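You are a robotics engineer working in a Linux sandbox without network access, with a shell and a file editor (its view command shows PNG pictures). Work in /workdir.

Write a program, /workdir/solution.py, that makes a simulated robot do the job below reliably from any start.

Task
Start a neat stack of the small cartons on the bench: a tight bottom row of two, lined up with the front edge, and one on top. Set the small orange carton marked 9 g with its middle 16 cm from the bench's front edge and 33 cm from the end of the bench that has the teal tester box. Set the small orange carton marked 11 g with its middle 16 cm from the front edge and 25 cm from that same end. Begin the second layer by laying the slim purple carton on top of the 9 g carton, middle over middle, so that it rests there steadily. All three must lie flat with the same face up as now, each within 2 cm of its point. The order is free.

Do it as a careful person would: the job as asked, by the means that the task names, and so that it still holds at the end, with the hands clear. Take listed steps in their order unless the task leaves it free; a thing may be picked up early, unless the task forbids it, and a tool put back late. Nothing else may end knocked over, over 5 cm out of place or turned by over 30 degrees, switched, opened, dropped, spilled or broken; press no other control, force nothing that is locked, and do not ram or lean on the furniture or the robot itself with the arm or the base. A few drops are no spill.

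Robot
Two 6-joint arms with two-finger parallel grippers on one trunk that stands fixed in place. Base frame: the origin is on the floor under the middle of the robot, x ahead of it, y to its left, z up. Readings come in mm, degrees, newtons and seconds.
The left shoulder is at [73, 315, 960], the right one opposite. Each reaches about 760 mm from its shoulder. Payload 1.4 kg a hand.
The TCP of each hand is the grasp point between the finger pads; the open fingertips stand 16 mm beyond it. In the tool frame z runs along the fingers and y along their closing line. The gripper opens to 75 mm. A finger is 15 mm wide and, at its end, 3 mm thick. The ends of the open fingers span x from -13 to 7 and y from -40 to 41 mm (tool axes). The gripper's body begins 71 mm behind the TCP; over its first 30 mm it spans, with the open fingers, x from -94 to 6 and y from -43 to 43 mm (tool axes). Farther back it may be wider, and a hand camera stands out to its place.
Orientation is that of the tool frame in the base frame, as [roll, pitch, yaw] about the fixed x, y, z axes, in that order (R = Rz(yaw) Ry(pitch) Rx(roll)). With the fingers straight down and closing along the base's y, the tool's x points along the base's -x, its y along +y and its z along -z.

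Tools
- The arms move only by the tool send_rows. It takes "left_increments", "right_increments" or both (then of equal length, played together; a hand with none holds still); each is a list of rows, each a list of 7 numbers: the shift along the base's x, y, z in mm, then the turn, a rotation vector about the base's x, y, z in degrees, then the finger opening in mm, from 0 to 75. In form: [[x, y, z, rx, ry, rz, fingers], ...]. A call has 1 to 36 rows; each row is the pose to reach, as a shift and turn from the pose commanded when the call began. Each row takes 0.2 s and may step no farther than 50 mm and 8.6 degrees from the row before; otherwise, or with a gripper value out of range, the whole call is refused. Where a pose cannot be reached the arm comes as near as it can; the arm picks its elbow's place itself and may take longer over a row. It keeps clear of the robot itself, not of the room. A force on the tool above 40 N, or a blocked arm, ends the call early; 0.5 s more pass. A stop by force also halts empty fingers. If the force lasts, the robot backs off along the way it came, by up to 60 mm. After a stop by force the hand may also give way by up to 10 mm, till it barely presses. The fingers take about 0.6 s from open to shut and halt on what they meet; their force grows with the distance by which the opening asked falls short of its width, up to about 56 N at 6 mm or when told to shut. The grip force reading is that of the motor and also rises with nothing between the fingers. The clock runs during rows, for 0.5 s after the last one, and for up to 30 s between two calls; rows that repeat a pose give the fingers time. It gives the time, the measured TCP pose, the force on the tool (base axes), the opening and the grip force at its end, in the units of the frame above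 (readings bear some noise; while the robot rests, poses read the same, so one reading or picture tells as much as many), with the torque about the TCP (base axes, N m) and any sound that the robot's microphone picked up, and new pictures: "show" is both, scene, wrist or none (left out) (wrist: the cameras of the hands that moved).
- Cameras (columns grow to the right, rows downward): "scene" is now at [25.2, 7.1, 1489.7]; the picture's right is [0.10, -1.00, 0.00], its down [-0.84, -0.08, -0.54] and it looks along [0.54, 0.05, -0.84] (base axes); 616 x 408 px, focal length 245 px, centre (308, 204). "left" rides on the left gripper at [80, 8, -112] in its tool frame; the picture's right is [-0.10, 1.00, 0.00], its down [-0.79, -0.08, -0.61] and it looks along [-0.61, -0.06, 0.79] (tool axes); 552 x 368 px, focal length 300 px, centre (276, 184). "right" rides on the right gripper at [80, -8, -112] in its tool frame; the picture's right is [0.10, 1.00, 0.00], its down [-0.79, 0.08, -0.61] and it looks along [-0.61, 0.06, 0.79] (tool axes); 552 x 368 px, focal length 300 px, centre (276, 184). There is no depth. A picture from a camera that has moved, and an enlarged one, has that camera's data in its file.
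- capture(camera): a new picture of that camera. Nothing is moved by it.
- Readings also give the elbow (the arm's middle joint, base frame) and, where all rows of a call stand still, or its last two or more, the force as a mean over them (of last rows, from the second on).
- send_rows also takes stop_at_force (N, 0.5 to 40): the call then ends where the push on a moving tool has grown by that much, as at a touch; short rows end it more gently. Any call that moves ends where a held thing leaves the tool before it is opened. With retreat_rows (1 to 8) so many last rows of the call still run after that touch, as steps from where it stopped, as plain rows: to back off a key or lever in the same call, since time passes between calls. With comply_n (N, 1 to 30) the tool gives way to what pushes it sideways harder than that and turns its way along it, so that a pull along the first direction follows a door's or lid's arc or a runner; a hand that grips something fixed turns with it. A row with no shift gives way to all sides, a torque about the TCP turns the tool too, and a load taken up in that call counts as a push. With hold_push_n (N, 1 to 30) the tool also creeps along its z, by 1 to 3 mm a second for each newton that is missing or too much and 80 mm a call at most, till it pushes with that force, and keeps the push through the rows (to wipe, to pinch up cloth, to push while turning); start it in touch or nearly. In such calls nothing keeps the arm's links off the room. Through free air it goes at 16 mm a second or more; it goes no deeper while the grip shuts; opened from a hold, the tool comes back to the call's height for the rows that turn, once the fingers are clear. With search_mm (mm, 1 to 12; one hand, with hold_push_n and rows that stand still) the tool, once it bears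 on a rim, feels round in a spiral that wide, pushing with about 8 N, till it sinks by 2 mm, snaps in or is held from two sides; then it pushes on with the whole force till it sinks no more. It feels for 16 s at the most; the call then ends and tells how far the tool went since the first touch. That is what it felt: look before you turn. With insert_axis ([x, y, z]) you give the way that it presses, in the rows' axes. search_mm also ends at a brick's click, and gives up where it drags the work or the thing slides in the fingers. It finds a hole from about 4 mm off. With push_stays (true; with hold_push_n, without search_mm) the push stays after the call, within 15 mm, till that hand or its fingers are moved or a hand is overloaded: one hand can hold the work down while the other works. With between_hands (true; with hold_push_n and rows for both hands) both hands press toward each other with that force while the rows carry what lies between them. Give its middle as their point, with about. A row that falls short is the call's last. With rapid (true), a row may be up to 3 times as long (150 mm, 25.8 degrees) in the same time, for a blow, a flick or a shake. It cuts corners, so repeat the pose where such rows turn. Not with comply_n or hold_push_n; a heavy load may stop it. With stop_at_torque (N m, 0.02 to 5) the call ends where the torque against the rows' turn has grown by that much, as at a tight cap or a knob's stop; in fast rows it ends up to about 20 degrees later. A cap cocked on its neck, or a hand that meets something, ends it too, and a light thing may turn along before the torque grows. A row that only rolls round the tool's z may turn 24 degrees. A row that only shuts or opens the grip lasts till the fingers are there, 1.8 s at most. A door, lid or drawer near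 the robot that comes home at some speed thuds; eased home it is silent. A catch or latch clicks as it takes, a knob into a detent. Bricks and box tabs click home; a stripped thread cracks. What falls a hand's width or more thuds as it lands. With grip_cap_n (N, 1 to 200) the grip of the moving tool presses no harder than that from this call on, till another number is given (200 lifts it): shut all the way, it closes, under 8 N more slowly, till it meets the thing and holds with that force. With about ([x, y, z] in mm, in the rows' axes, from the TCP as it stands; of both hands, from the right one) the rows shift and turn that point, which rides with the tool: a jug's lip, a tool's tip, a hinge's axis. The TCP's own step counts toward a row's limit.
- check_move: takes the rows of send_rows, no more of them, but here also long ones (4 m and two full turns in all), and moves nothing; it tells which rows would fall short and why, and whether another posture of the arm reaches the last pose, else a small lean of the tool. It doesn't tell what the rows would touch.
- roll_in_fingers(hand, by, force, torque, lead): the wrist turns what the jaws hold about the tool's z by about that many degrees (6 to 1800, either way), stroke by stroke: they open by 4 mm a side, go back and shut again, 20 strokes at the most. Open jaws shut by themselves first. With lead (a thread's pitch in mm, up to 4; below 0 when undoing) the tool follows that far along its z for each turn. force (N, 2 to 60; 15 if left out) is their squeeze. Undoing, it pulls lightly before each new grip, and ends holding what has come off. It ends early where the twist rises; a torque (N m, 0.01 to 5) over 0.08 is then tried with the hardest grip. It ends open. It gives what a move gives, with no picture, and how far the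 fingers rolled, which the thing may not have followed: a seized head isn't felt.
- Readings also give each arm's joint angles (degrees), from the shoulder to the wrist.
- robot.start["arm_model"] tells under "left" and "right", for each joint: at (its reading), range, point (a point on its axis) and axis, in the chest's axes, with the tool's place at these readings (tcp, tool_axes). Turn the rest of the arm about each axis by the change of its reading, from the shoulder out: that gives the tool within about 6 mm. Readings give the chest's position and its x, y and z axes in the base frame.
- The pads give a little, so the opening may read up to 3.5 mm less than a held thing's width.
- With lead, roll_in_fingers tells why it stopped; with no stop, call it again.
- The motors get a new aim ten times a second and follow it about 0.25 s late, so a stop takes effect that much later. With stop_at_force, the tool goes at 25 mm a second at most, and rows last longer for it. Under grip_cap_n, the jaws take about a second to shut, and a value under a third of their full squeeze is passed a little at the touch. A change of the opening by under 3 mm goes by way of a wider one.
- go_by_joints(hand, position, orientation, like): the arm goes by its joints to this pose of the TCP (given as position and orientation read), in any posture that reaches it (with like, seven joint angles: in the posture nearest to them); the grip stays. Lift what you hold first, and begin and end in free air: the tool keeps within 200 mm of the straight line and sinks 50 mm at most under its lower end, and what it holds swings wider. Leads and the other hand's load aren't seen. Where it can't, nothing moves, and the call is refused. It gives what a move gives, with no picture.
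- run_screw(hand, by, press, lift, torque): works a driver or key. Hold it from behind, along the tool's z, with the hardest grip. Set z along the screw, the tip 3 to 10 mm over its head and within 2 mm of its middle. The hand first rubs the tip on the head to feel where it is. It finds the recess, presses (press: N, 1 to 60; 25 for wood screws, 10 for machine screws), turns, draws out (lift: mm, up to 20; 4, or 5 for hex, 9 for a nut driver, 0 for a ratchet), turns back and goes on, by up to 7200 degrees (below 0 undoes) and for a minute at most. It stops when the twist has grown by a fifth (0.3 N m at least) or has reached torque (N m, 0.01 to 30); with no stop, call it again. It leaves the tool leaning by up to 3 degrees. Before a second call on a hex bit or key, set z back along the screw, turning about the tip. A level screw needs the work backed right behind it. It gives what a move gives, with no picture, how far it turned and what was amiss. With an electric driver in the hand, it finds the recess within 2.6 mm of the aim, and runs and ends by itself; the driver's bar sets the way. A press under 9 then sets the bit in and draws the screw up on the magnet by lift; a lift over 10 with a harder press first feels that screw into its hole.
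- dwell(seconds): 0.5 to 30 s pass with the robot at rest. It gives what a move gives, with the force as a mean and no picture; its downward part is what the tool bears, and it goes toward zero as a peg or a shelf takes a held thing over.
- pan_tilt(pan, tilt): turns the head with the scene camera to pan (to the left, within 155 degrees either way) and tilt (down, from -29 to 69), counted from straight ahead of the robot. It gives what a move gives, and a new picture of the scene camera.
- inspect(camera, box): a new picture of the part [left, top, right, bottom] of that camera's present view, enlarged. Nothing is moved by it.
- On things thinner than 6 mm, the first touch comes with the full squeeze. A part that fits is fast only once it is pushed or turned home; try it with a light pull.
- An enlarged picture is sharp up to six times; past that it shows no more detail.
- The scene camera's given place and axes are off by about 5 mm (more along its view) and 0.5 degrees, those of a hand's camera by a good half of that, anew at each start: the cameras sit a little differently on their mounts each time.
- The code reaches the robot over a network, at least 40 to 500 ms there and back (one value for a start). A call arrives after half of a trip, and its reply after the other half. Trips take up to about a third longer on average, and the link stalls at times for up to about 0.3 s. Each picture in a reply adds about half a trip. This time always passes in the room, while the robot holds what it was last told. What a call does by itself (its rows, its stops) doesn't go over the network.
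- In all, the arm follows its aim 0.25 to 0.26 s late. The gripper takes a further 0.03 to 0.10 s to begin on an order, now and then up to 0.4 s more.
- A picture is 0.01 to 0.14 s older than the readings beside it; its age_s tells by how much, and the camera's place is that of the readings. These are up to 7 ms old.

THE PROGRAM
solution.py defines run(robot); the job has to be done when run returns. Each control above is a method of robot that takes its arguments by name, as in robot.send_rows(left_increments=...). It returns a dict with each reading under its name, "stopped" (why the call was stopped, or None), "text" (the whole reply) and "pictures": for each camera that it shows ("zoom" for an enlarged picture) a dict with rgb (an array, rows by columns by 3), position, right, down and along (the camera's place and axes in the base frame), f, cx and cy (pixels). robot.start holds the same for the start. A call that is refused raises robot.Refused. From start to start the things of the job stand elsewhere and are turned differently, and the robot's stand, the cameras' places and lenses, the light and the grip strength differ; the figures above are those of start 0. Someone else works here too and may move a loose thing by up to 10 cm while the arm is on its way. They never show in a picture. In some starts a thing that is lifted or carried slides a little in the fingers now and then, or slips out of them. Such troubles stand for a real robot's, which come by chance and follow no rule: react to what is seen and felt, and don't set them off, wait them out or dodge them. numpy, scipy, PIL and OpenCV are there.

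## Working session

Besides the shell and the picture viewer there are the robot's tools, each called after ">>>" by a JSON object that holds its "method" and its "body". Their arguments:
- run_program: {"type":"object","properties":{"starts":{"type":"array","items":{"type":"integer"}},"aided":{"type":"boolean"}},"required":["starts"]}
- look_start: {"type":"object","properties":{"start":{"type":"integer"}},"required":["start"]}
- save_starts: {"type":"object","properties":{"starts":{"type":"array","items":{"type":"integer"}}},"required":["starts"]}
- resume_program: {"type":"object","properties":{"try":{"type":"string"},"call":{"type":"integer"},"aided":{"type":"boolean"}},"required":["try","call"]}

Start 0 reads:
t: 0.0
left_position: [207.9, 513.9, 980.1]
left_orientation: [179.0, -0.1, -179.8]
left_wrist_force: [1.2, 0.3, 0.3]
left_moment: [0.03, 0.0, 0.02]
left_gripper_width: 75.4
left_gripper_force: 0.1
left_joint angles: [-47.7, 2.7, 0.0, 101.9, 74.8, 90.7, -47.5]
left_elbow: [82.1, 323.2, 1221.3]
right_position: [269.8, -34.4, 980.0]
right_orientation: [179.5, 0.0, -179.8]
right_wrist_force: [-0.1, 0.0, -0.5]
right_moment: [0.03, 0.0, 0.01]
right_gripper_width: 75.3
right_gripper_force: 0.1
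right_joint angles: [46.2, 20.9, 0.0, 79.7, 79.0, 89.7, 46.0]
right_elbow: [139.8, -217.6, 1208.3]
chest position: [0.0, 0.0, 959.9]
chest axes: [[1.0, -0.0004, 0.0], [0.0004, 1.0, 0.0], [0.0, 0.0, 1.0]]
head pan, tilt: [5.6, 57.3]
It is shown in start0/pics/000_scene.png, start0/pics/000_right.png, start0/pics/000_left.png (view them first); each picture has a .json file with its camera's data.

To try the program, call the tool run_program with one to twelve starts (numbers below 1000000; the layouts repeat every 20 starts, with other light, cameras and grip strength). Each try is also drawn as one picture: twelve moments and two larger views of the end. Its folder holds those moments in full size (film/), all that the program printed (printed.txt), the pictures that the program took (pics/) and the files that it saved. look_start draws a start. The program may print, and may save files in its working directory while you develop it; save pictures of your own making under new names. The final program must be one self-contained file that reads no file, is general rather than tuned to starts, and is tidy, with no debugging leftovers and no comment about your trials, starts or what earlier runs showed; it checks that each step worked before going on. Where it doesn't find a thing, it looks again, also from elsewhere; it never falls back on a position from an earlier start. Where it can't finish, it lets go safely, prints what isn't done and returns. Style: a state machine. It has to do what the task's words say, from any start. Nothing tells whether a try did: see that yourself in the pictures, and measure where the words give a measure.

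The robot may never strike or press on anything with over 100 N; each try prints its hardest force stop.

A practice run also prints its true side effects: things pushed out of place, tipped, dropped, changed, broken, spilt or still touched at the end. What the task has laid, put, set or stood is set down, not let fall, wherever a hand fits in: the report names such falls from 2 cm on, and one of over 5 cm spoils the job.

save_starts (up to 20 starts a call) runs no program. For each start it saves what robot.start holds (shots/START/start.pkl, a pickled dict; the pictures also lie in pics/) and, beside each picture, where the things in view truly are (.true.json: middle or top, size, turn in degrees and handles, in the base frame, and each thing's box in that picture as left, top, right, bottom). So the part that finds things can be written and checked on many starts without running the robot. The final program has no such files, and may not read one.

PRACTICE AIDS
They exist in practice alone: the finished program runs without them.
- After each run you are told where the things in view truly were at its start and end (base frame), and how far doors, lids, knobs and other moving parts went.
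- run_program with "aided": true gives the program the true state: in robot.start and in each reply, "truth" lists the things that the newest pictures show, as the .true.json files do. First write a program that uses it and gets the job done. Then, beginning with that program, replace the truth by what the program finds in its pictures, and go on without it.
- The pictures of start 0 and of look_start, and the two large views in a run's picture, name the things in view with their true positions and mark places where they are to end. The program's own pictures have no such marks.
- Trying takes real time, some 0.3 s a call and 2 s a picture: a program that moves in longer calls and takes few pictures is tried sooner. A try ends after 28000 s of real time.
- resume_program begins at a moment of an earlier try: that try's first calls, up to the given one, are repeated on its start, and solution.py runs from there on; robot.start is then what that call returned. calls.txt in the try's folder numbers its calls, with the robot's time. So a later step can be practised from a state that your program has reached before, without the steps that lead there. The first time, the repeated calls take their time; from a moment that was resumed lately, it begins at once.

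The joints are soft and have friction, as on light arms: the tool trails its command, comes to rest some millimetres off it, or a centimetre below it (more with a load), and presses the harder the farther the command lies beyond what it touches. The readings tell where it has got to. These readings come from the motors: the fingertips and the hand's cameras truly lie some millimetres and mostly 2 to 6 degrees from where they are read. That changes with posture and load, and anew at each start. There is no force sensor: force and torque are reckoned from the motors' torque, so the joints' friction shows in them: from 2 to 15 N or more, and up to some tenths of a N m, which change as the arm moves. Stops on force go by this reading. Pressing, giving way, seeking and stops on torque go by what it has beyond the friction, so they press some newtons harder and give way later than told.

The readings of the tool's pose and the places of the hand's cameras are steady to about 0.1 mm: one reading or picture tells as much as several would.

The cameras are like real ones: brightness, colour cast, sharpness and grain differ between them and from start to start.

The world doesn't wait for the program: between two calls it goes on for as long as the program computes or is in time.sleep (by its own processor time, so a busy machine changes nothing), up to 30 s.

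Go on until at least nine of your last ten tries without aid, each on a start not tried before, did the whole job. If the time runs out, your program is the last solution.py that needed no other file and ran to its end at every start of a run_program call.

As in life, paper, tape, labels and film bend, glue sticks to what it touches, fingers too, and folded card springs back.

```bash
cd /workdir; ls -laR . | head -50; cat start0/pics/*.json; nproc; free -g; python3 -c "import cv2, scipy, numpy; print(cv2.__version__, scipy.__version__, numpy.__version__)"
```

```text
.:
total 16
drwxr-xr-x  4 agent agent 4096 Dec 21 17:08 .
drwxr-xr-x 22 root  root  4096 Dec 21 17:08 ..
drwxr-xr-x  2 agent agent 4096 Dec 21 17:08 pics
drwxr-xr-x  3 agent agent 4096 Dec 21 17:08 start0

./pics:
total 8
drwxr-xr-x 2 agent agent 4096 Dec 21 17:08 .
drwxr-xr-x 4 agent agent 4096 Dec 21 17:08 ..

./start0:
total 12
drwxr-xr-x 3 agent agent 4096 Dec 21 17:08 .
drwxr-xr-x 4 agent agent 4096 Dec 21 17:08 ..
drwxr-xr-x 2 agent agent 4096 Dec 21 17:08 pics

./start0/pics:
total 900
drwxr-xr-x 2 agent agent   4096 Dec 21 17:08 .
drwxr-xr-x 3 agent agent   4096 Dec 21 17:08 ..
-rw-r--r-- 1 agent agent    196 Jan  1  1970 000_left.json
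-rw-r--r-- 1 agent agent 258429 Jan  1  1970 000_left.png
-rw-r--r-- 1 agent agent    196 Jan  1  1970 000_right.json
-rw-r--r-- 1 agent agent 260643 Jan  1  1970 000_right.png
-rw-r--r-- 1 agent agent    191 Jan  1  1970 000_scene.json
-rw-r--r-- 1 agent agent 374479 Jan  1  1970 000_scene.png
{"position": [128.8, 520.0, 1091.5], "right": [0.0938, 0.9954, 0.0177], "down": [0.788, -0.0851, 0.6098], "along": [0.6085, -0.0432, -0.7924], "f": 300.5, "cx": 276.0, "cy": 184.0, "age_s": 0.025}{"position": [189.7, -43.7, 1091.7], "right": [-0.1008, 0.9949, 0.0088], "down": [0.7868, 0.0743, 0.6127], "along": [0.6089, 0.0687, -0.7902], "f": 300.5, "cx": 276.0, "cy": 184.0, "age_s": 0.044}{"position": [25.2, 7.1, 1489.7], "right": [0.098, -0.9952, 0.0], "down": [-0.8379, -0.0825, -0.5396], "along": [0.537, 0.0529, -0.8419], "f": 245.2, "cx": 308.0, "cy": 204.0, "age_s": 0.028}2
               total        used        free      shared  buff/cache   available
Mem:               3           0           3           0           0           3
Swap:              0           0           0
4.12.0 1.16.1 2.3.5
```

View /workdir/start0/pics/000_scene.png

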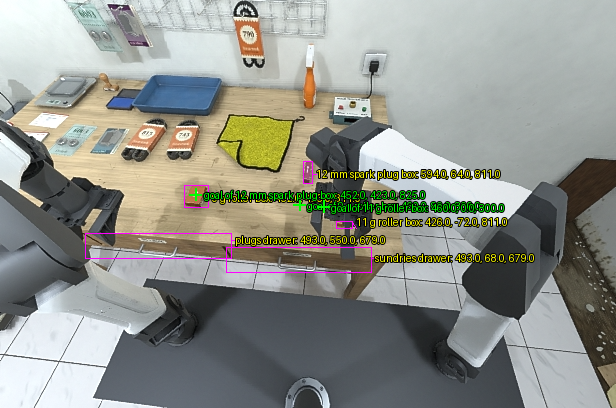

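View /workdir/start0/pics/000_right.png

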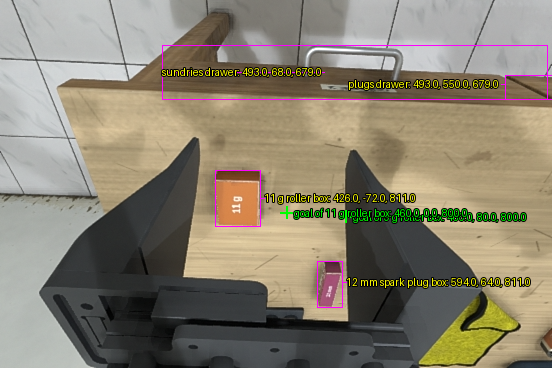

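View /workdir/start0/pics/000_left.png

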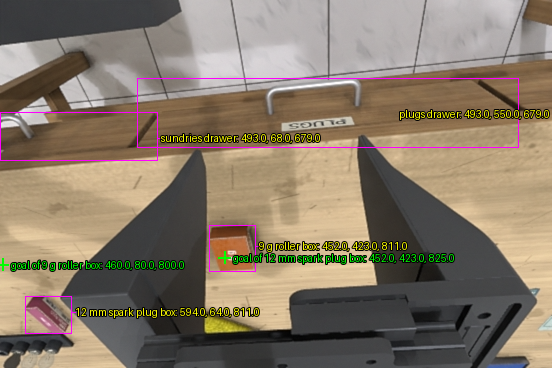

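>>> {"method": "save_starts", "body": {"starts": [0,1,2,3,4,5,6,7,8,9,10,11,12,13,14,15,16,17,18,19]}}

```text
shots/0: start.pkl, pics/000_scene.true.json, pics/000_right.true.json, pics/000_left.true.json
shots/1: start.pkl, pics/000_scene.true.json, pics/000_right.true.json, pics/000_left.true.json
shots/2: start.pkl, pics/000_scene.true.json, pics/000_right.true.json, pics/000_left.true.json
shots/3: start.pkl, pics/000_scene.true.json, pics/000_right.true.json, pics/000_left.true.json
shots/4: start.pkl, pics/000_scene.true.json, pics/000_right.true.json, pics/000_left.true.json
shots/5: start.pkl, pics/000_scene.true.json, pics/000_right.true.json, pics/000_left.true.json
shots/6: start.pkl, pics/000_scene.true.json, pics/000_right.true.json, pics/000_left.true.json
shots/7: start.pkl, pics/000_scene.true.json, pics/000_right.true.json, pics/000_left.true.json
shots/8: start.pkl, pics/000_scene.true.json, pics/000_right.true.json, pics/000_left.true.json
shots/9: start.pkl, pics/000_scene.true.json, pics/000_right.true.json, pics/000_left.true.json
shots/10: start.pkl, pics/000_scene.true.json, pics/000_right.true.json, pics/000_left.true.json
shots/11: start.pkl, pics/000_scene.true.json, pics/000_right.true.json, pics/000_left.true.json
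shots/12: start.pkl, pics/000_scene.true.json, pics/000_right.true.json, pics/000_left.true.json
shots/13: start.pkl, pics/000_scene.true.json, pics/000_right.true.json, pics/000_left.true.json
shots/14: start.pkl, pics/000_scene.true.json, pics/000_right.true.json, pics/000_left.true.json
shots/15: start.pkl, pics/000_scene.true.json, pics/000_right.true.json, pics/000_left.true.json
shots/16: start.pkl, pics/000_scene.true.json, pics/000_right.true.json, pics/000_left.true.json
shots/17: start.pkl, pics/000_scene.true.json, pics/000_right.true.json, pics/000_left.true.json
shots/18: start.pkl, pics/000_scene.true.json, pics/000_right.true.json, pics/000_left.true.json
shots/19: start.pkl, pics/000_scene.true.json, pics/000_right.true.json, pics/000_left.true.json
```

```bash
cd /workdir; ls shots/0 shots/0/pics; cat shots/0/pics/000_scene.true.json; echo; python3 -c "
import pickle
s=pickle.load(open('shots/0/start.pkl','rb'))
for k,v in s.items():
    if k=='pictures':
        for c,p in v.items(): print(c,{a:(b.shape if a=='rgb' else b) for a,b in p.items()})
    else: print(repr(k),':',v)
"
```

```text
shots/0:
pics
start.pkl

shots/0/pics:
000_left.json
000_left.png
000_left.true.json
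000_right.json
000_right.png
000_right.true.json
000_scene.json
000_scene.png
000_scene.true.json
{"time_s": 0.0, "things": [{"name": "9 g roller box", "centre": [452.0, 423.0, 811.0], "size": [70.0, 50.0, 22.0], "yaw": 180.0, "tilt": 0, "foot_top_z": [800.0, 822.0], "box": [184, 185, 208, 207]}, {"name": "bench top", "top": [700.0, 550.0, 800.0], "size": [760.0, 1560.0], "yaw": 180.0}, {"name": "11 g roller box", "centre": [426.0, -72.0, 811.0], "size": [70.0, 50.0, 22.0], "yaw": 180.0, "tilt": 0, "foot_top_z": [800.0, 822.0], "box": [336, 221, 352, 228]}, {"name": "12 mm spark plug box", "centre": [594.0, 64.0, 811.0], "size": [86.0, 23.0, 23.0], "yaw": 180.0, "tilt": 0, "foot_top_z": [800.0, 823.0], "box": [303, 161, 312, 183]}, {"name": "sundries drawer", "centre": [493.0, 68.0, 679.0], "handles": [[277.0, 69.0, 690.0]], "moves": "slides", "axis": [-1.0, 0.0, 0.0], "now": 0.0, "shut_open": [0.0, 330.0], "box": [226, 247, 371, 272]}, {"name": "plugs drawer", "centre": [493.0, 550.0, 679.0], "handles": [[277.0, 550.0, 690.0]], "moves": "slides", "axis": [-1.0, 0.0, 0.0], "now": 0.0, "shut_open": [0.0, 330.0], "box": [85, 233, 231, 258]}]}
'stopped' : None
'text' : t: 0.0
left_position: [207.9, 513.9, 980.1]
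left_orientation: [179.0, -0.1, -179.8]
left_wrist_force: [1.2, 0.3, 0.3]
left_moment: [0.03, 0.0, 0.02]
left_gripper_width: 75.4
left_gripper_force: 0.1
left_joint angles: [-47.7, 2.7, 0.0, 101.9, 74.8, 90.7, -47.5]
left_elbow: [82.1, 323.2, 1221.3]
right_position: [269.8, -34.4, 980.0]
right_orientation: [179.5, 0.0, -179.8]
right_wrist_force: [-0.1, 0.0, -0.5]
right_moment: [0.03, 0.0, 0.01]
right_gripper_width: 75.3
right_gripper_force: 0.1
right_joint angles: [46.2, 20.9, 0.0, 79.7, 79.0, 89.7, 46.0]
right_elbow: [139.8, -217.6, 1208.3]
chest position: [0.0, 0.0, 959.9]
chest axes: [[1.0, -0.0004, 0.0], [0.0004, 1.0, 0.0], [0.0, 0.0, 1.0]]
head pan, tilt: [5.6, 57.3]
't' : 0.0
'left_position' : [207.9, 513.9, 980.1]
'left_orientation' : [179.0, -0.1, -179.8]
'left_wrist_force' : [1.2, 0.3, 0.3]
'left_moment' : [0.03, 0.0, 0.02]
'left_gripper_width' : 75.4
'left_gripper_force' : 0.1
'left_joint angles' : [-47.7, 2.7, 0.0, 101.9, 74.8, 90.7, -47.5]
'left_elbow' : [82.1, 323.2, 1221.3]
'right_position' : [269.8, -34.4, 980.0]
'right_orientation' : [179.5, 0.0, -179.8]
'right_wrist_force' : [-0.1, 0.0, -0.5]
'right_moment' : [0.03, 0.0, 0.01]
'right_gripper_width' : 75.3
'right_gripper_force' : 0.1
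'right_joint angles' : [46.2, 20.9, 0.0, 79.7, 79.0, 89.7, 46.0]
'right_elbow' : [139.8, -217.6, 1208.3]
'chest position' : [0.0, 0.0, 959.9]
'chest axes' : [[1.0, -0.0004, 0.0], [0.0004, 1.0, 0.0], [0.0, 0.0, 1.0]]
'head pan, tilt' : [5.6, 57.3]
scene {'position': array([  25.2,    7.1, 1489.7]), 'right': array([ 0.098 , -0.9952,  0.    ]), 'down': array([-0.8379, -0.0825, -0.5396]), 'along': array([ 0.537 ,  0.0529, -0.8419]), 'f': 245.2, 'cx': 308.0, 'cy': 204.0, 'age_s': 0.028, 'rgb': (408, 616, 3)}
right {'position': array([ 189.7,  -43.7, 1091.7]), 'right': array([-0.1008,  0.9949,  0.0088]), 'down': array([0.7868, 0.0743, 0.6127]), 'along': array([ 0.6089,  0.0687, -0.7902]), 'f': 300.5, 'cx': 276.0, 'cy': 184.0, 'age_s': 0.044, 'rgb': (368, 552, 3)}
left {'position': array([ 128.8,  520. , 1091.5]), 'right': array([0.0938, 0.9954, 0.0177]), 'down': array([ 0.788 , -0.0851,  0.6098]), 'along': array([ 0.6085, -0.0432, -0.7924]), 'f': 300.5, 'cx': 276.0, 'cy': 184.0, 'age_s': 0.025, 'rgb': (368, 552, 3)}
'arm_model' : {'left': {'at': [-47.7, 2.69, 0.0, 101.86, 74.77, 90.73, -47.49], 'range': [[-148.0, 173.0], [-88.0, 118.0], [0.0, 0.0], [2.0, 175.0], [-88.0, 88.0], [2.0, 178.0], [-118.0, 118.0]], 'point': [[60.0, 300.0, -40.9], [73.5, 314.8, 0.0], [73.5, 314.8, 0.0], [81.8, 324.0, 263.7], [251.6, 510.5, 260.2], [278.7, 540.4, 186.7], [252.1, 511.8, 150.9]], 'axis': [[0.0, 0.0, -1.0], [-0.7397, 0.673, 0.0], [0.0, 0.0, 0.0], [-0.7397, 0.673, 0.0], [-0.7397, 0.673, 0.0], [0.6729, 0.7396, 0.0118], [0.0015, -0.0174, 0.9998]], 'slides': [False, False, False, False, False, False, False], 'tcp': [207.9, 513.9, 20.0], 'tool_axes': [[-1.0, -0.0038, 0.0014], [-0.0038, 0.9998, 0.0174], [-0.0015, 0.0174, -0.9998]]}, 'right': {'at': [46.17, 20.94, 0.0, 79.69, 79.03, 89.65, 45.97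], 'range': [[-148.0, 173.0], [-88.0, 118.0], [0.0, 0.0], [2.0, 175.0], [-88.0, 88.0], [2.0, 178.0], [-118.0, 118.0]], 'point': [[60.0, -300.0, -40.9], [73.8, -285.6, 0.0], [73.8, -285.6, 0.0], [139.2, -217.5, 246.6], [313.6, -35.8, 260.3], [341.3, -7.0, 186.5], [313.9, -35.2, 151.0]], 'axis': [[0.0, 0.0, 1.0], [-0.7214, 0.6925, 0.0], [0.0, 0.0, 0.0], [-0.7214, 0.6925, 0.0], [-0.7214, 0.6925, 0.0], [-0.6925, -0.7214, -0.0059], [-0.0003, 0.0084, -1.0]], 'slides': [False, False, False, False, False, False, False], 'tcp': [269.9, -34.2, 20.0], 'tool_axes': [[-1.0, -0.0035, 0.0003], [-0.0035, 1.0, 0.0084], [-0.0003, 0.0084, -1.0]]}}
```

```bash
cd /workdir; python3 -c "
import pickle,json
for i in range(20):
    s=pickle.load(open(f'shots/{i}/start.pkl','rb'))
    th={}
    for c in ['scene','left','right']:
        for t in json.load(open(f'shots/{i}/pics/000_{c}.true.json'))['things']:
            th.setdefault(t['name'],t)
    print(i,'L',s['left_position'],s['left_orientation'],'R',s['right_position'],s['right_orientation'],s['head pan, tilt'],s['chest position'],s['pictures']['scene']['position'],s['pictures']['scene']['f'],s['pictures']['left']['f'],s['pictures']['right']['f'])
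    for n,t in sorted(th.items()):
        if 'drawer' in n: continue
        print('    ',n,t.get('centre',t.get('top')),t['size'],t['yaw'])
"
python3 -c "
from PIL import Image
for k in range(0,20,4):
    im=Image.new('RGB',(616*2,408*2))
    for j in range(4):
        im.paste(Image.open(f'/workdir/shots/{k+j}/pics/000_scene.png'),(616*(j%2),408*(j//2)))
    im.resize((1848,1224),Image.LANCZOS).save(f'/tmp/sc{k}.png')
"
```

```text
0 L [207.9, 513.9, 980.1] [179.0, -0.1, -179.8] R [269.8, -34.4, 980.0] [179.5, 0.0, -179.8] [5.6, 57.3] [0.0, 0.0, 959.9] [  25.2    7.1 1489.7] 245.2 300.5 300.5
     11 g roller box [426.0, -72.0, 811.0] [70.0, 50.0, 22.0] 180.0
     12 mm spark plug box [594.0, 64.0, 811.0] [86.0, 23.0, 23.0] 180.0
     9 g roller box [452.0, 423.0, 811.0] [70.0, 50.0, 22.0] 180.0
     bench top [700.0, 550.0, 800.0] [760.0, 1560.0] 180.0
1 L [272.4, 447.0, 976.1] [179.4, 0.0, -179.8] R [310.2, -122.7, 979.5] [179.5, 0.2, 179.5] [0.2, 47.9] [-0.1, -0.1, 960.2] [3.5300e+01 2.0000e-01 1.5023e+03] 283.7 300.5 300.5
     11 g roller box [507.0, -173.0, 811.0] [70.0, 50.0, 22.0] 180.0
     12 mm spark plug box [638.0, -127.0, 811.0] [86.0, 23.0, 23.0] 180.0
     9 g roller box [490.0, 137.0, 811.0] [70.0, 50.0, 22.0] 180.0
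     bench top [750.0, 500.0, 800.0] [760.0, 1560.0] 180.0
2 L [276.6, 446.3, 979.0] [179.3, -0.1, -179.8] R [305.5, -137.6, 1002.8] [179.8, 0.7, -179.9] [-22.5, 48.1] [-0.1, -0.1, 959.9] [  28.9  -31.1 1502.1] 271.7 300.5 300.5
     11 g roller box [463.0, -234.0, 811.0] [70.0, 50.0, 22.0] 180.0
     12 mm spark plug box [542.0, -136.0, 811.0] [86.0, 23.0, 23.0] 180.0
     9 g roller box [446.0, 184.0, 811.0] [70.0, 50.0, 22.0] 180.0
     bench top [700.0, 500.0, 800.0] [760.0, 1560.0] 180.0
     blackened bulb [700.0, -151.0, 832.0] [25.0, 25.0, 49.0] 180.0
     bulb rack [700.0, -134.0, 812.0] [50.0, 150.0, 25.0] 180.0
     indicator bulb [700.0, -116.0, 832.0] [25.0, 25.0, 49.0] 180.0
3 L [314.3, 108.2, 980.1] [-179.6, 0.0, 179.8] R [295.2, -154.6, 1006.2] [179.6, -0.2, 179.9] [-17.5, 68.2] [-0.0, 0.0, 960.0] [   9.3  -17.4 1477.4] 269.2 300.5 300.5
     11 g roller box [401.0, -215.0, 811.0] [70.0, 50.0, 22.0] 180.0
     12 mm spark plug box [519.0, -141.0, 811.0] [86.0, 23.0, 23.0] 180.0
     9 g roller box [397.0, 228.0, 811.0] [70.0, 50.0, 22.0] 180.0
     bench top [650.0, 450.0, 800.0] [760.0, 1560.0] 180.0
     blackened bulb [650.0, -210.0, 832.0] [25.0, 25.0, 49.0] 180.0
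     bulb rack [650.0, -194.0, 812.0] [50.0, 150.0, 25.0] 180.0
     indicator bulb [650.0, -140.0, 832.0] [25.0, 25.0, 49.0] 180.0Traceback (most recent call last):
  File "<string>", line 12, in <module>
    print('    ',n,t.get('centre',t.get('top')),t['size'],t['yaw'])
                                                ~^^^^^^^^
KeyError: 'size'
```

View /tmp/sc0.png

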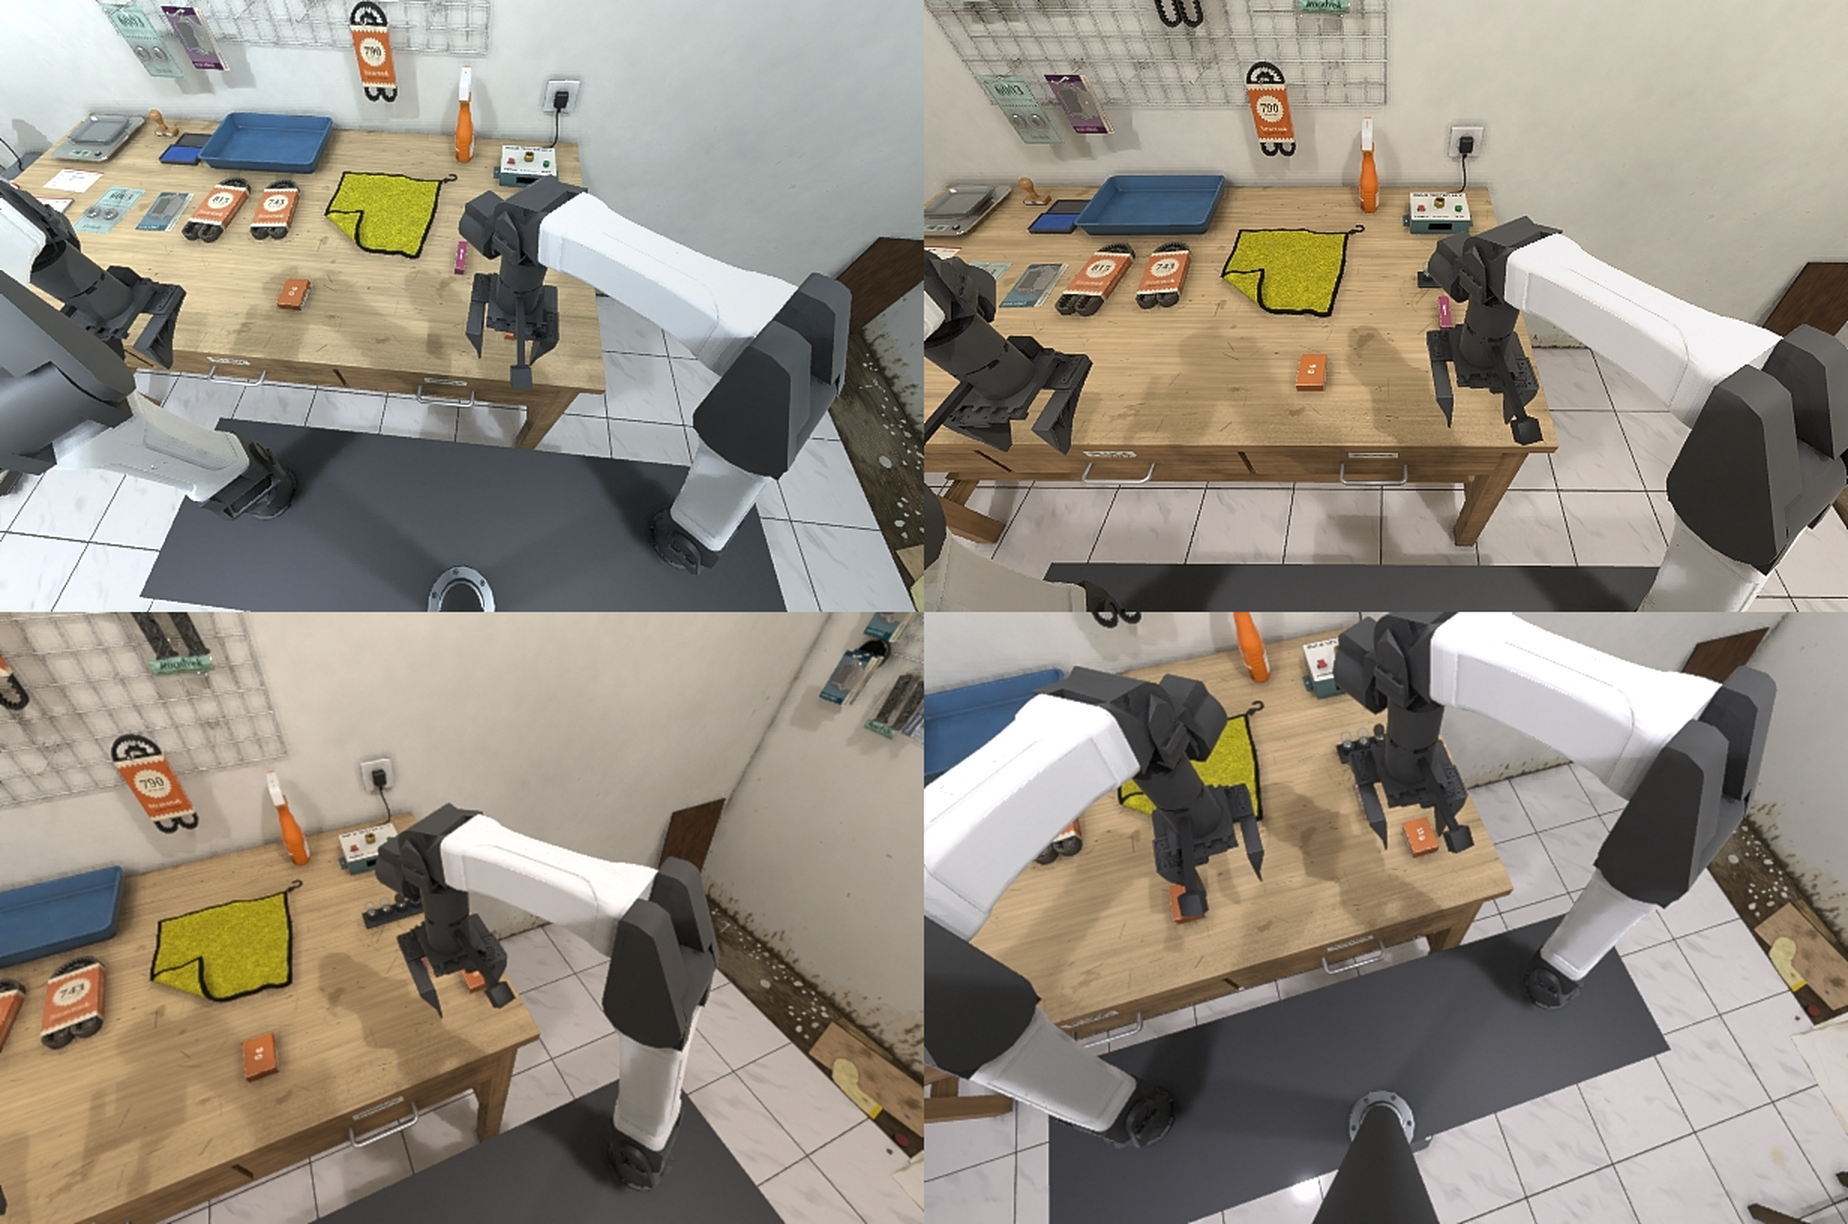

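```bash
cd /workdir; python3 -c "
import pickle,json
for i in range(20):
    s=pickle.load(open(f'shots/{i}/start.pkl','rb'))
    th={}
    for c in ['scene','left','right']:
        for t in json.load(open(f'shots/{i}/pics/000_{c}.true.json'))['things']:
            th.setdefault(t['name'],t)
    print(i,'L',s['left_position'],'R',s['right_position'],s['head pan, tilt'],s['pictures']['scene']['f'],s['pictures']['left']['f'], s['chest position'][2])
    out=''
    for n,t in sorted(th.items()):
        if 'drawer' in n or 'bulb' in n and 'rack' not in n: continue
        out+=f\" | {n[:7]} {[int(v) for v in t.get('centre',t.get('top',[]))]} {t.get('yaw')}\"
    print('   ',out)
"

```

```text
0 L [207.9, 513.9, 980.1] R [269.8, -34.4, 980.0] [5.6, 57.3] 245.2 300.5 959.9
     | 11 g ro [426, -72, 811] 180.0 | 12 mm s [594, 64, 811] 180.0 | 9 g rol [452, 423, 811] 180.0 | bench t [700, 550, 800] 180.0
1 L [272.4, 447.0, 976.1] R [310.2, -122.7, 979.5] [0.2, 47.9] 283.7 300.5 960.2
     | 11 g ro [507, -173, 811] 180.0 | 12 mm s [638, -127, 811] 180.0 | 9 g rol [490, 137, 811] 180.0 | bench t [750, 500, 800] 180.0
2 L [276.6, 446.3, 979.0] R [305.5, -137.6, 1002.8] [-22.5, 48.1] 271.7 300.5 959.9
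     | 11 g ro [463, -234, 811] 180.0 | 12 mm s [542, -136, 811] 180.0 | 9 g rol [446, 184, 811] 180.0 | bench t [700, 500, 800] 180.0 | bulb ra [700, -134, 812] 180.0
3 L [314.3, 108.2, 980.1] R [295.2, -154.6, 1006.2] [-17.5, 68.2] 269.2 300.5 960.0
     | 11 g ro [401, -215, 811] 180.0 | 12 mm s [519, -141, 811] 180.0 | 9 g rol [397, 228, 811] 180.0 | bench t [650, 450, 800] 180.0 | bulb ra [650, -194, 812] 180.0 | microfi [690, 189, 805] None
4 L [261.7, 461.3, 977.8] R [254.1, -102.5, 1009.1] [-7.9, 49.2] 259.6 300.5 959.9
     | 11 g ro [436, -152, 811] 180.0 | 12 mm s [548, -51, 811] 180.0 | 9 g rol [439, 220, 811] 180.0 | bench t [700, 500, 800] 180.0
5 L [264.7, 463.1, 977.1] R [258.6, -85.3, 1027.9] [-17.3, 55.0] 251.6 300.5 959.9
     | 11 g ro [474, -150, 811] 180.0 | 12 mm s [567, -58, 811] 180.0 | 9 g rol [456, 215, 811] 180.0 | bench t [700, 500, 800] 180.0
6 L [267.3, 53.1, 980.0] R [276.4, -186.2, 1029.9] [6.8, 66.6] 288.4 300.5 960.0
     | 11 g ro [445, -220, 811] 180.0 | 12 mm s [537, -171, 811] 180.0 | 9 g rol [436, 194, 811] 180.0 | bench t [700, 450, 800] 180.0
7 L [251.5, 472.2, 1025.4] R [317.5, -103.8, 979.6] [1.7, 67.7] 282.3 300.5 959.9
     | 11 g ro [356, -112, 811] 180.0 | 12 mm s [503, -21, 811] 180.0 | 9 g rol [371, 276, 811] 180.0 | bench t [650, 500, 800] 180.0 | bulb ra [650, -118, 812] 180.0
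8 L [258.5, 465.1, 1014.9] R [313.9, -110.4, 979.3] [-4.9, 57.9] 306.2 300.5 960.0
     | 11 g ro [472, -103, 811] 180.0 | 12 mm s [658, -81, 811] 180.0 | 9 g rol [512, 162, 811] 180.0 | bench t [750, 550, 800] 180.0
9 L [277.8, 441.4, 1018.2] R [302.2, -140.5, 979.2] [-11.6, 58.1] 301.2 300.5 959.8
     | 11 g ro [435, -224, 811] 180.0 | 12 mm s [568, -132, 811] 180.0 | 9 g rol [452, 140, 811] 180.0 | bench t [700, 500, 800] 180.0 | bulb ra [700, -148, 812] 180.0
10 L [262.3, 463.6, 977.5] R [307.4, -131.6, 1004.1] [5.3, 59.9] 248.9 300.5 960.1
     | 11 g ro [408, -135, 811] 180.0 | 12 mm s [553, -14, 811] 180.0 | 9 g rol [444, 174, 811] 180.0 | bench t [700, 500, 800] 180.0 | bulb ra [700, -81, 812] 180.0
11 L [275.4, 446.0, 978.4] R [278.9, -182.7, 1029.0] [4.8, 53.7] 278.9 300.5 960.0
     | 11 g ro [448, -190, 811] 180.0 | 12 mm s [556, -99, 811] 180.0 | 9 g rol [435, 212, 811] 180.0 | bench t [700, 450, 800] 180.0
12 L [275.0, 450.2, 977.5] R [307.9, -126.1, 979.1] [12.8, 67.8] 291.5 300.5 960.0
     | 11 g ro [460, -215, 811] 180.0 | 12 mm s [595, -103, 811] 180.0 | 9 g rol [447, 167, 811] 180.0 | bench t [700, 500, 800] 180.0 | bulb ra [700, -125, 812] 180.0
13 L [313.7, 110.0, 979.9] R [293.8, -157.8, 979.0] [-28.9, 68.8] 268.9 300.5 959.9
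     | 11 g ro [394, -239, 811] 180.0 | 12 mm s [426, -184, 811] 180.0 | 9 g rol [399, 144, 811] 180.0 | bench t [650, 500, 800] 180.0 | bulb ra [650, -239, 812] 180.0 | microfi [690, 239, 805] None
14 L [264.8, 464.3, 978.1] R [302.5, -136.9, 979.2] [-3.6, 44.7] 287.8 300.5 960.0
     | 11 g ro [512, -140, 811] 180.0 | 12 mm s [630, -6, 811] 180.0 | 9 g rol [492, 159, 811] 180.0 | bench t [750, 500, 800] 180.0
15 L [237.0, 489.9, 978.3] R [265.9, -62.4, 979.8] [-8.9, 57.7] 282.1 300.5 960.0
     | 11 g ro [443, -123, 811] -180.0 | 12 mm s [574, -19, 811] -180.0 | 9 g rol [432, 318, 811] -180.0 | bench t [700, 500, 800] -180.0
16 L [248.4, 483.3, 979.2] R [317.6, -99.2, 979.1] [18.6, 50.7] 265.0 300.5 959.8
     | 11 g ro [529, -82, 811] -180.0 | 12 mm s [608, 2, 811] -180.0 | 9 g rol [503, 242, 811] -180.0 | bench t [750, 550, 800] -180.0
17 L [297.6, 403.9, 977.9] R [281.0, -180.7, 1021.7] [6.0, 61.5] 247.8 300.5 960.0
     | 11 g ro [416, -298, 811] 180.0 | 12 mm s [469, -234, 811] 180.0 | 743 dri [712, 461, 811] -83.0 | 9 g rol [436, 42, 811] 180.0 | bench t [700, 450, 800] 180.0
18 L [278.9, 437.7, 975.8] R [293.3, -155.8, 979.4] [6.6, 68.8] 280.5 300.5 960.1
     | 11 g ro [355, -170, 811] 180.0 | 12 mm s [509, -104, 811] 180.0 | 743 dri [662, 461, 811] -83.0 | 815 dri [648, 610, 811] -94.0 | 9 g rol [374, 161, 811] 180.0 | bench t [650, 450, 800] 180.0 | bulb ra [650, -167, 812] 180.0
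19 L [265.0, 458.9, 1026.8] R [301.7, -140.0, 979.5] [-6.5, 52.8] 313.1 300.5 960.1
     | 11 g ro [462, -132, 811] 180.0 | 12 mm s [566, -62, 811] 180.0 | 9 g rol [456, 176, 811] 180.0 | bench t [700, 500, 800] 180.0 | bulb ra [700, -109, 812] 180.0
```

View /tmp/sc4.png

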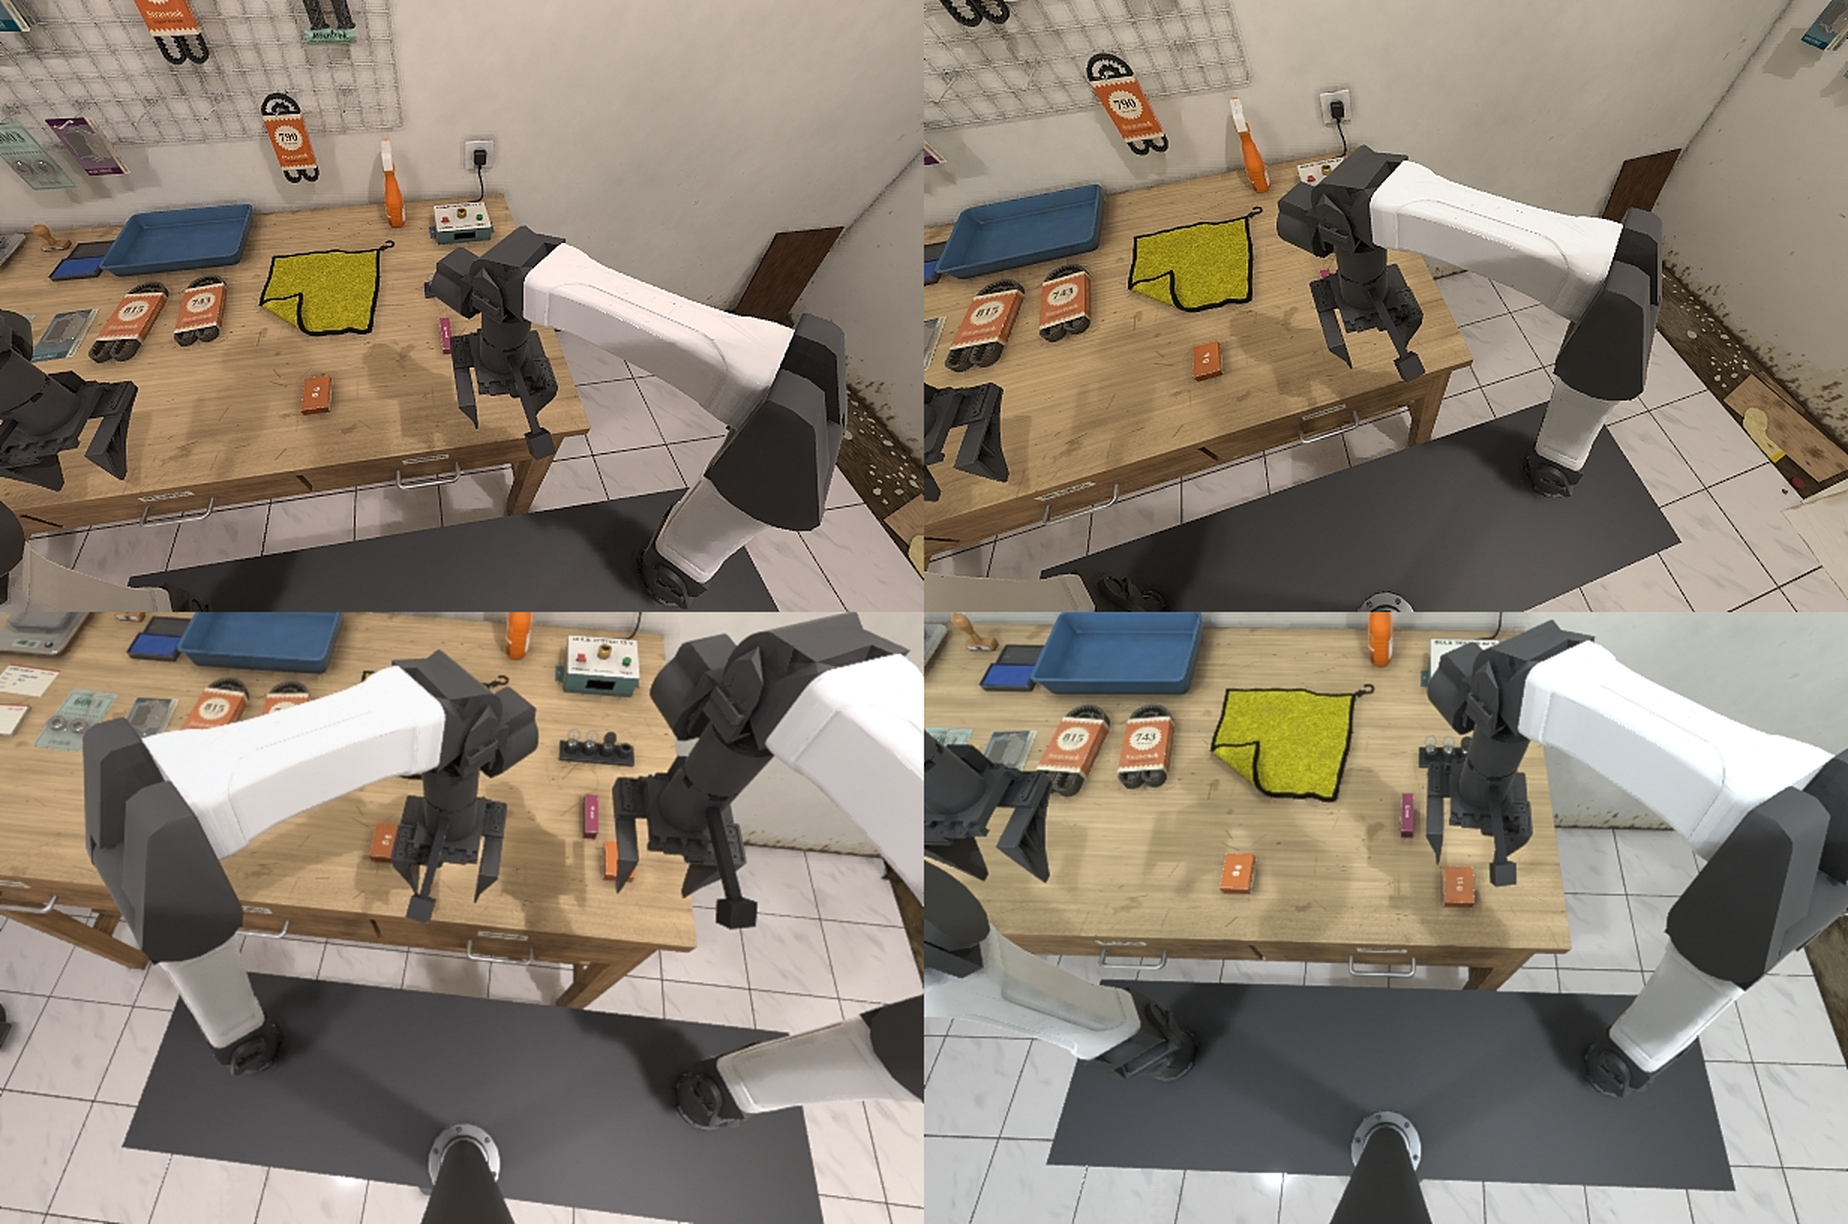

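```bash
mkdir -p /workdir/dev; cd /workdir/dev; cat > kin.py <<'EOF'
import numpy as np, pickle
from scipy.spatial.transform import Rotation as Rot
from scipy.optimize import least_squares
class Arm:
    def __init__(s,m,chest=(0,0,960)):
        s.at=np.array(m['at']);s.rng=np.array(m['range']);s.pt=np.array(m['point'])+chest;s.ax=np.array(m['axis'])
        s.tcp=np.array(m['tcp'])+chest;s.R=np.array(m['tool_axes']).T
        s.idx=[i for i in range(7) if np.linalg.norm(s.ax[i])>.5]
    def fk(s,q,pts=False):
        R=np.eye(3);t=np.zeros(3);P=[]
        for i in s.idx:
            P.append(R@s.pt[i]+t)
            Ri=Rot.from_rotvec(s.ax[i]/np.linalg.norm(s.ax[i])*np.radians(q[i]-s.at[i])).as_matrix()
            t=R@(s.pt[i]-Ri@s.pt[i])+t;R=R@Ri
        if pts: return np.array(P)
        return R@s.tcp+t,R@s.R
    def ik(s,p,R,q0=None):
        q0=s.at.copy() if q0 is None else q0.copy()
        def f(x):
            q=q0.copy();q[s.idx]=x;pp,RR=s.fk(q)
            return np.r_[pp-p,Rot.from_matrix(RR@R.T).as_rotvec()*300]
        r=least_squares(f,q0[s.idx],bounds=(s.rng[s.idx,0],s.rng[s.idx,1]))
        q=q0.copy();q[s.idx]=r.x
        return q,np.linalg.norm(r.fun)
def tool(yaw,lean):
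    D=np.diag([-1.,1,-1])
    return Rot.from_euler('z',yaw,degrees=True).as_matrix()@Rot.from_euler('y',-lean,degrees=True).as_matrix()@D
if __name__=='__main__':
    np.set_printoptions(precision=0,suppress=True,linewidth=200)
    s=pickle.load(open('../shots/0/start.pkl','rb'))
    s1=pickle.load(open('../shots/3/start.pkl','rb'))
    A={h:Arm(s['arm_model'][h]) for h in('left','right')}
    for h in A: print(A[h].fk(np.array(s1[h+'_joint angles']))[0],s1[h+'_position'])
    for h,p,yaw in [('right',(658,-81,815),0),('right',(594,64,815),0),('right',(630,-6,815),0),('right',(529,-82,815),0),('right',(355,-170,815),0),('right',(510,0,815),90),('right',(510,80,837),90),('right',(410,-100,815),90),('left',(512,162,815),0),('left',(436,42,815),0),('left',(510,80,815),-90),('left',(510,30,815),-90),('left',(410,-20,815),-90)]:
        print(h,p,yaw)
        for lean in (0,15,30,45,60):
            q,e=A[h].ik(np.array(p,float),tool(yaw,lean))
            print('   ',lean,q,round(e,1))
EOF
python3 kin.py
python3 - <<'EOF'
import pickle,numpy as np,cv2
s=pickle.load(open('/workdir/shots/1/start.pkl','rb'));p=s['pictures']['scene']
im=cv2.resize(p['rgb'][:,:,::-1],None,fx=3,fy=3,interpolation=cv2.INTER_CUBIC)
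def pr(X):
    d=np.array(X)-p['position'];return (int(3*(p['cx']+p['f']*d@p['right']/(d@p['along']))),int(3*(p['cy']+p['f']*d@p['down']/(d@p['along']))))
for m,c in((0,(0,0,255)),(20,(0,255,0))):
    P=[(370-m,-280-m,800),(1130+m,-280-m,800),(1130+m,1280+m,800),(370-m,1280+m,800)]
    cv2.polylines(im,[np.array([pr(x) for x in P])],True,c,1)
cv2.imwrite('/tmp/a.png',im[300:1100,500:1500])
EOF
```

```text
[314. 108. 980.] [314.3, 108.2, 980.1]
[ 295. -154. 1006.] [295.2, -154.6, 1006.2]
right (658, -81, 815) 0
    0 [19. 81.  0. 14. 72. 90. 20.] 116.5
    15 [20. 81.  0. 14. 63. 95. 19.] 69.8
    30 [ 22.  81.   0.  14.  54. 100.  19.] 23.6
    45 [ 23.  65.   0.  51.  22. 106.  17.] 0.0
    60 [ 25.  58.   0.  76. -11. 111.  13.] 0.0
right (594, 64, 815) 0
    0 [32. 81.  0. 14. 71. 90. 34.] 120.0
    15 [34. 81.  0. 14. 64. 98. 33.] 78.7
    30 [ 37.  81.   0.  14.  55. 107.  32.] 38.1
    45 [ 39.  80.   0.  21.  42. 116.  30.] 0.0
    60 [ 41.  64.   0.  62.   2. 125.  24.] 0.0
right (630, -6, 815) 0
    0 [26. 81.  0. 14. 71. 90. 27.] 118.3
    15 [27. 81.  0. 14. 63. 97. 26.] 74.0
    30 [ 29.  81.   0.  14.  55. 104.  25.] 30.3
    45 [ 31.  70.   0.  41.  28. 112.  23.] 0.0
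    60 [ 33.  60.   0.  70.  -6. 118.  18.] 0.0
right (529, -82, 815) 0
    0 [23. 80.  0. 14. 84. 90. 23.] 23.3
    15 [25. 60.  0. 51. 55. 96. 24.] 0.0
    30 [ 27.  46.   0.  80.  27. 103.  24.] 0.0
    45 [ 30.  39.   0. 100.  -0. 110.  22.] 0.0
    60 [ 32.  38.   0. 115. -28. 117.  17.] 0.0
right (355, -170, 815) 0
    0 [ 21.  29.   0. 107.  44.  90.  21.] 0.0
    15 [ 24.  18.   0. 122.  25.  96.  23.] 0.0
    30 [ 27.  10.   0. 137.   6. 103.  24.] 0.0
    45 [ 32.   6.   0. 151. -17. 112.  24.] 0.0
    60 [ 37.  12.   0. 163. -49. 121.  21.] 0.0
right (510, 0, 815) 90
    0 [ 37.  80.   0.  14.  83.  90. -53.] 30.2
    15 [ 34.  79.   0.  14.  79.  78. -55.] 2.5
    30 [ 30.  60.   0.  53.  51.  64. -57.] 0.0
    45 [ 25.  53.   0.  70.  33.  50. -56.] 0.0
    60 [ 22.  51.   0.  83.  14.  36. -52.] 0.0
right (510, 80, 837) 90
    0 [ 43.  78.   0.  14.  80.  90. -48.] 73.4
    15 [ 40.  77.   0.  14.  74.  79. -48.] 41.1
    30 [ 37.  78.   0.  14.  68.  66. -49.] 9.9
    45 [ 33.  62.   0.  50.  40.  54. -47.] 0.0
    60 [ 30.  55.   0.  71.  13.  41. -41.] 0.0
right (410, -100, 815) 90
    0 [ 35.  42.   0.  86.  52.  90. -55.] 0.0
    15 [ 30.  35.   0.  97.  41.  77. -59.] 0.0
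    30 [ 24.  30.   0. 106.  31.  63. -63.] 0.0
    45 [ 18.  29.   0. 113.  21.  48. -65.] 0.0
    60 [ 13.  31.   0. 118.  10.  32. -66.] 0.0
left (512, 162, 815) 0
    0 [16. 67.  0. 39. 74. 90. 16.] 0.0
    15 [17. 47.  0. 75. 43. 94. 16.] 0.0
    30 [19. 36.  0. 98. 17. 99. 16.] 0.0
    45 [ 21.  30.   0. 116.  -9. 104.  15.] 0.0
    60 [ 23.  31.   0. 129. -38. 110.  12.] 0.0
left (436, 42, 815) 0
    0 [32. 58.  0. 55. 66. 90. 32.] 0.0
    15 [34. 44.  0. 81. 43. 98. 34.] 0.0
    30 [ 38.  35.   0.  99.  21. 108.  34.] 0.0
    45 [ 42.  30.   0. 114.  -1. 118.  32.] 0.0
    60 [ 45.  31.   0. 127. -28. 128.  27.] 0.0
left (510, 80, 815) -90
    0 [ 30.  71.   0.  31.  78.  90. -60.] 0.0
    15 [ 26.  58.   0.  55.  60.  77. -63.] 0.0
    30 [ 21.  51.   0.  69.  48.  62. -66.] 0.0
    45 [ 17.  48.   0.  79.  37.  47. -67.] 0.0
    60 [ 12.  49.   0.  86.  25.  32. -66.] 0.0
left (510, 30, 815) -90
    0 [ 35.  80.   0.  14.  85.  90. -55.] 16.5
    15 [ 31.  67.   0.  38.  67.  77. -58.] 0.0
    30 [ 27.  56.   0.  61.  49.  63. -60.] 0.0
    45 [ 22.  51.   0.  74.  34.  49. -60.] 0.0
    60 [ 18.  50.   0.  85.  17.  35. -57.] 0.0
left (410, -20, 815) -90
    0 [ 46.  62.   0.  47.  70.  90. -44.] 0.0
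    15 [ 42.  49.   0.  72.  49.  79. -47.] 0.0
    30 [ 38.  41.   0.  88.  31.  67. -48.] 0.0
    45 [ 34.  37.   0. 102.  13.  54. -47.] 0.0
    60 [ 29.  37.   0. 113. -10.  41. -41.] 0.0
```

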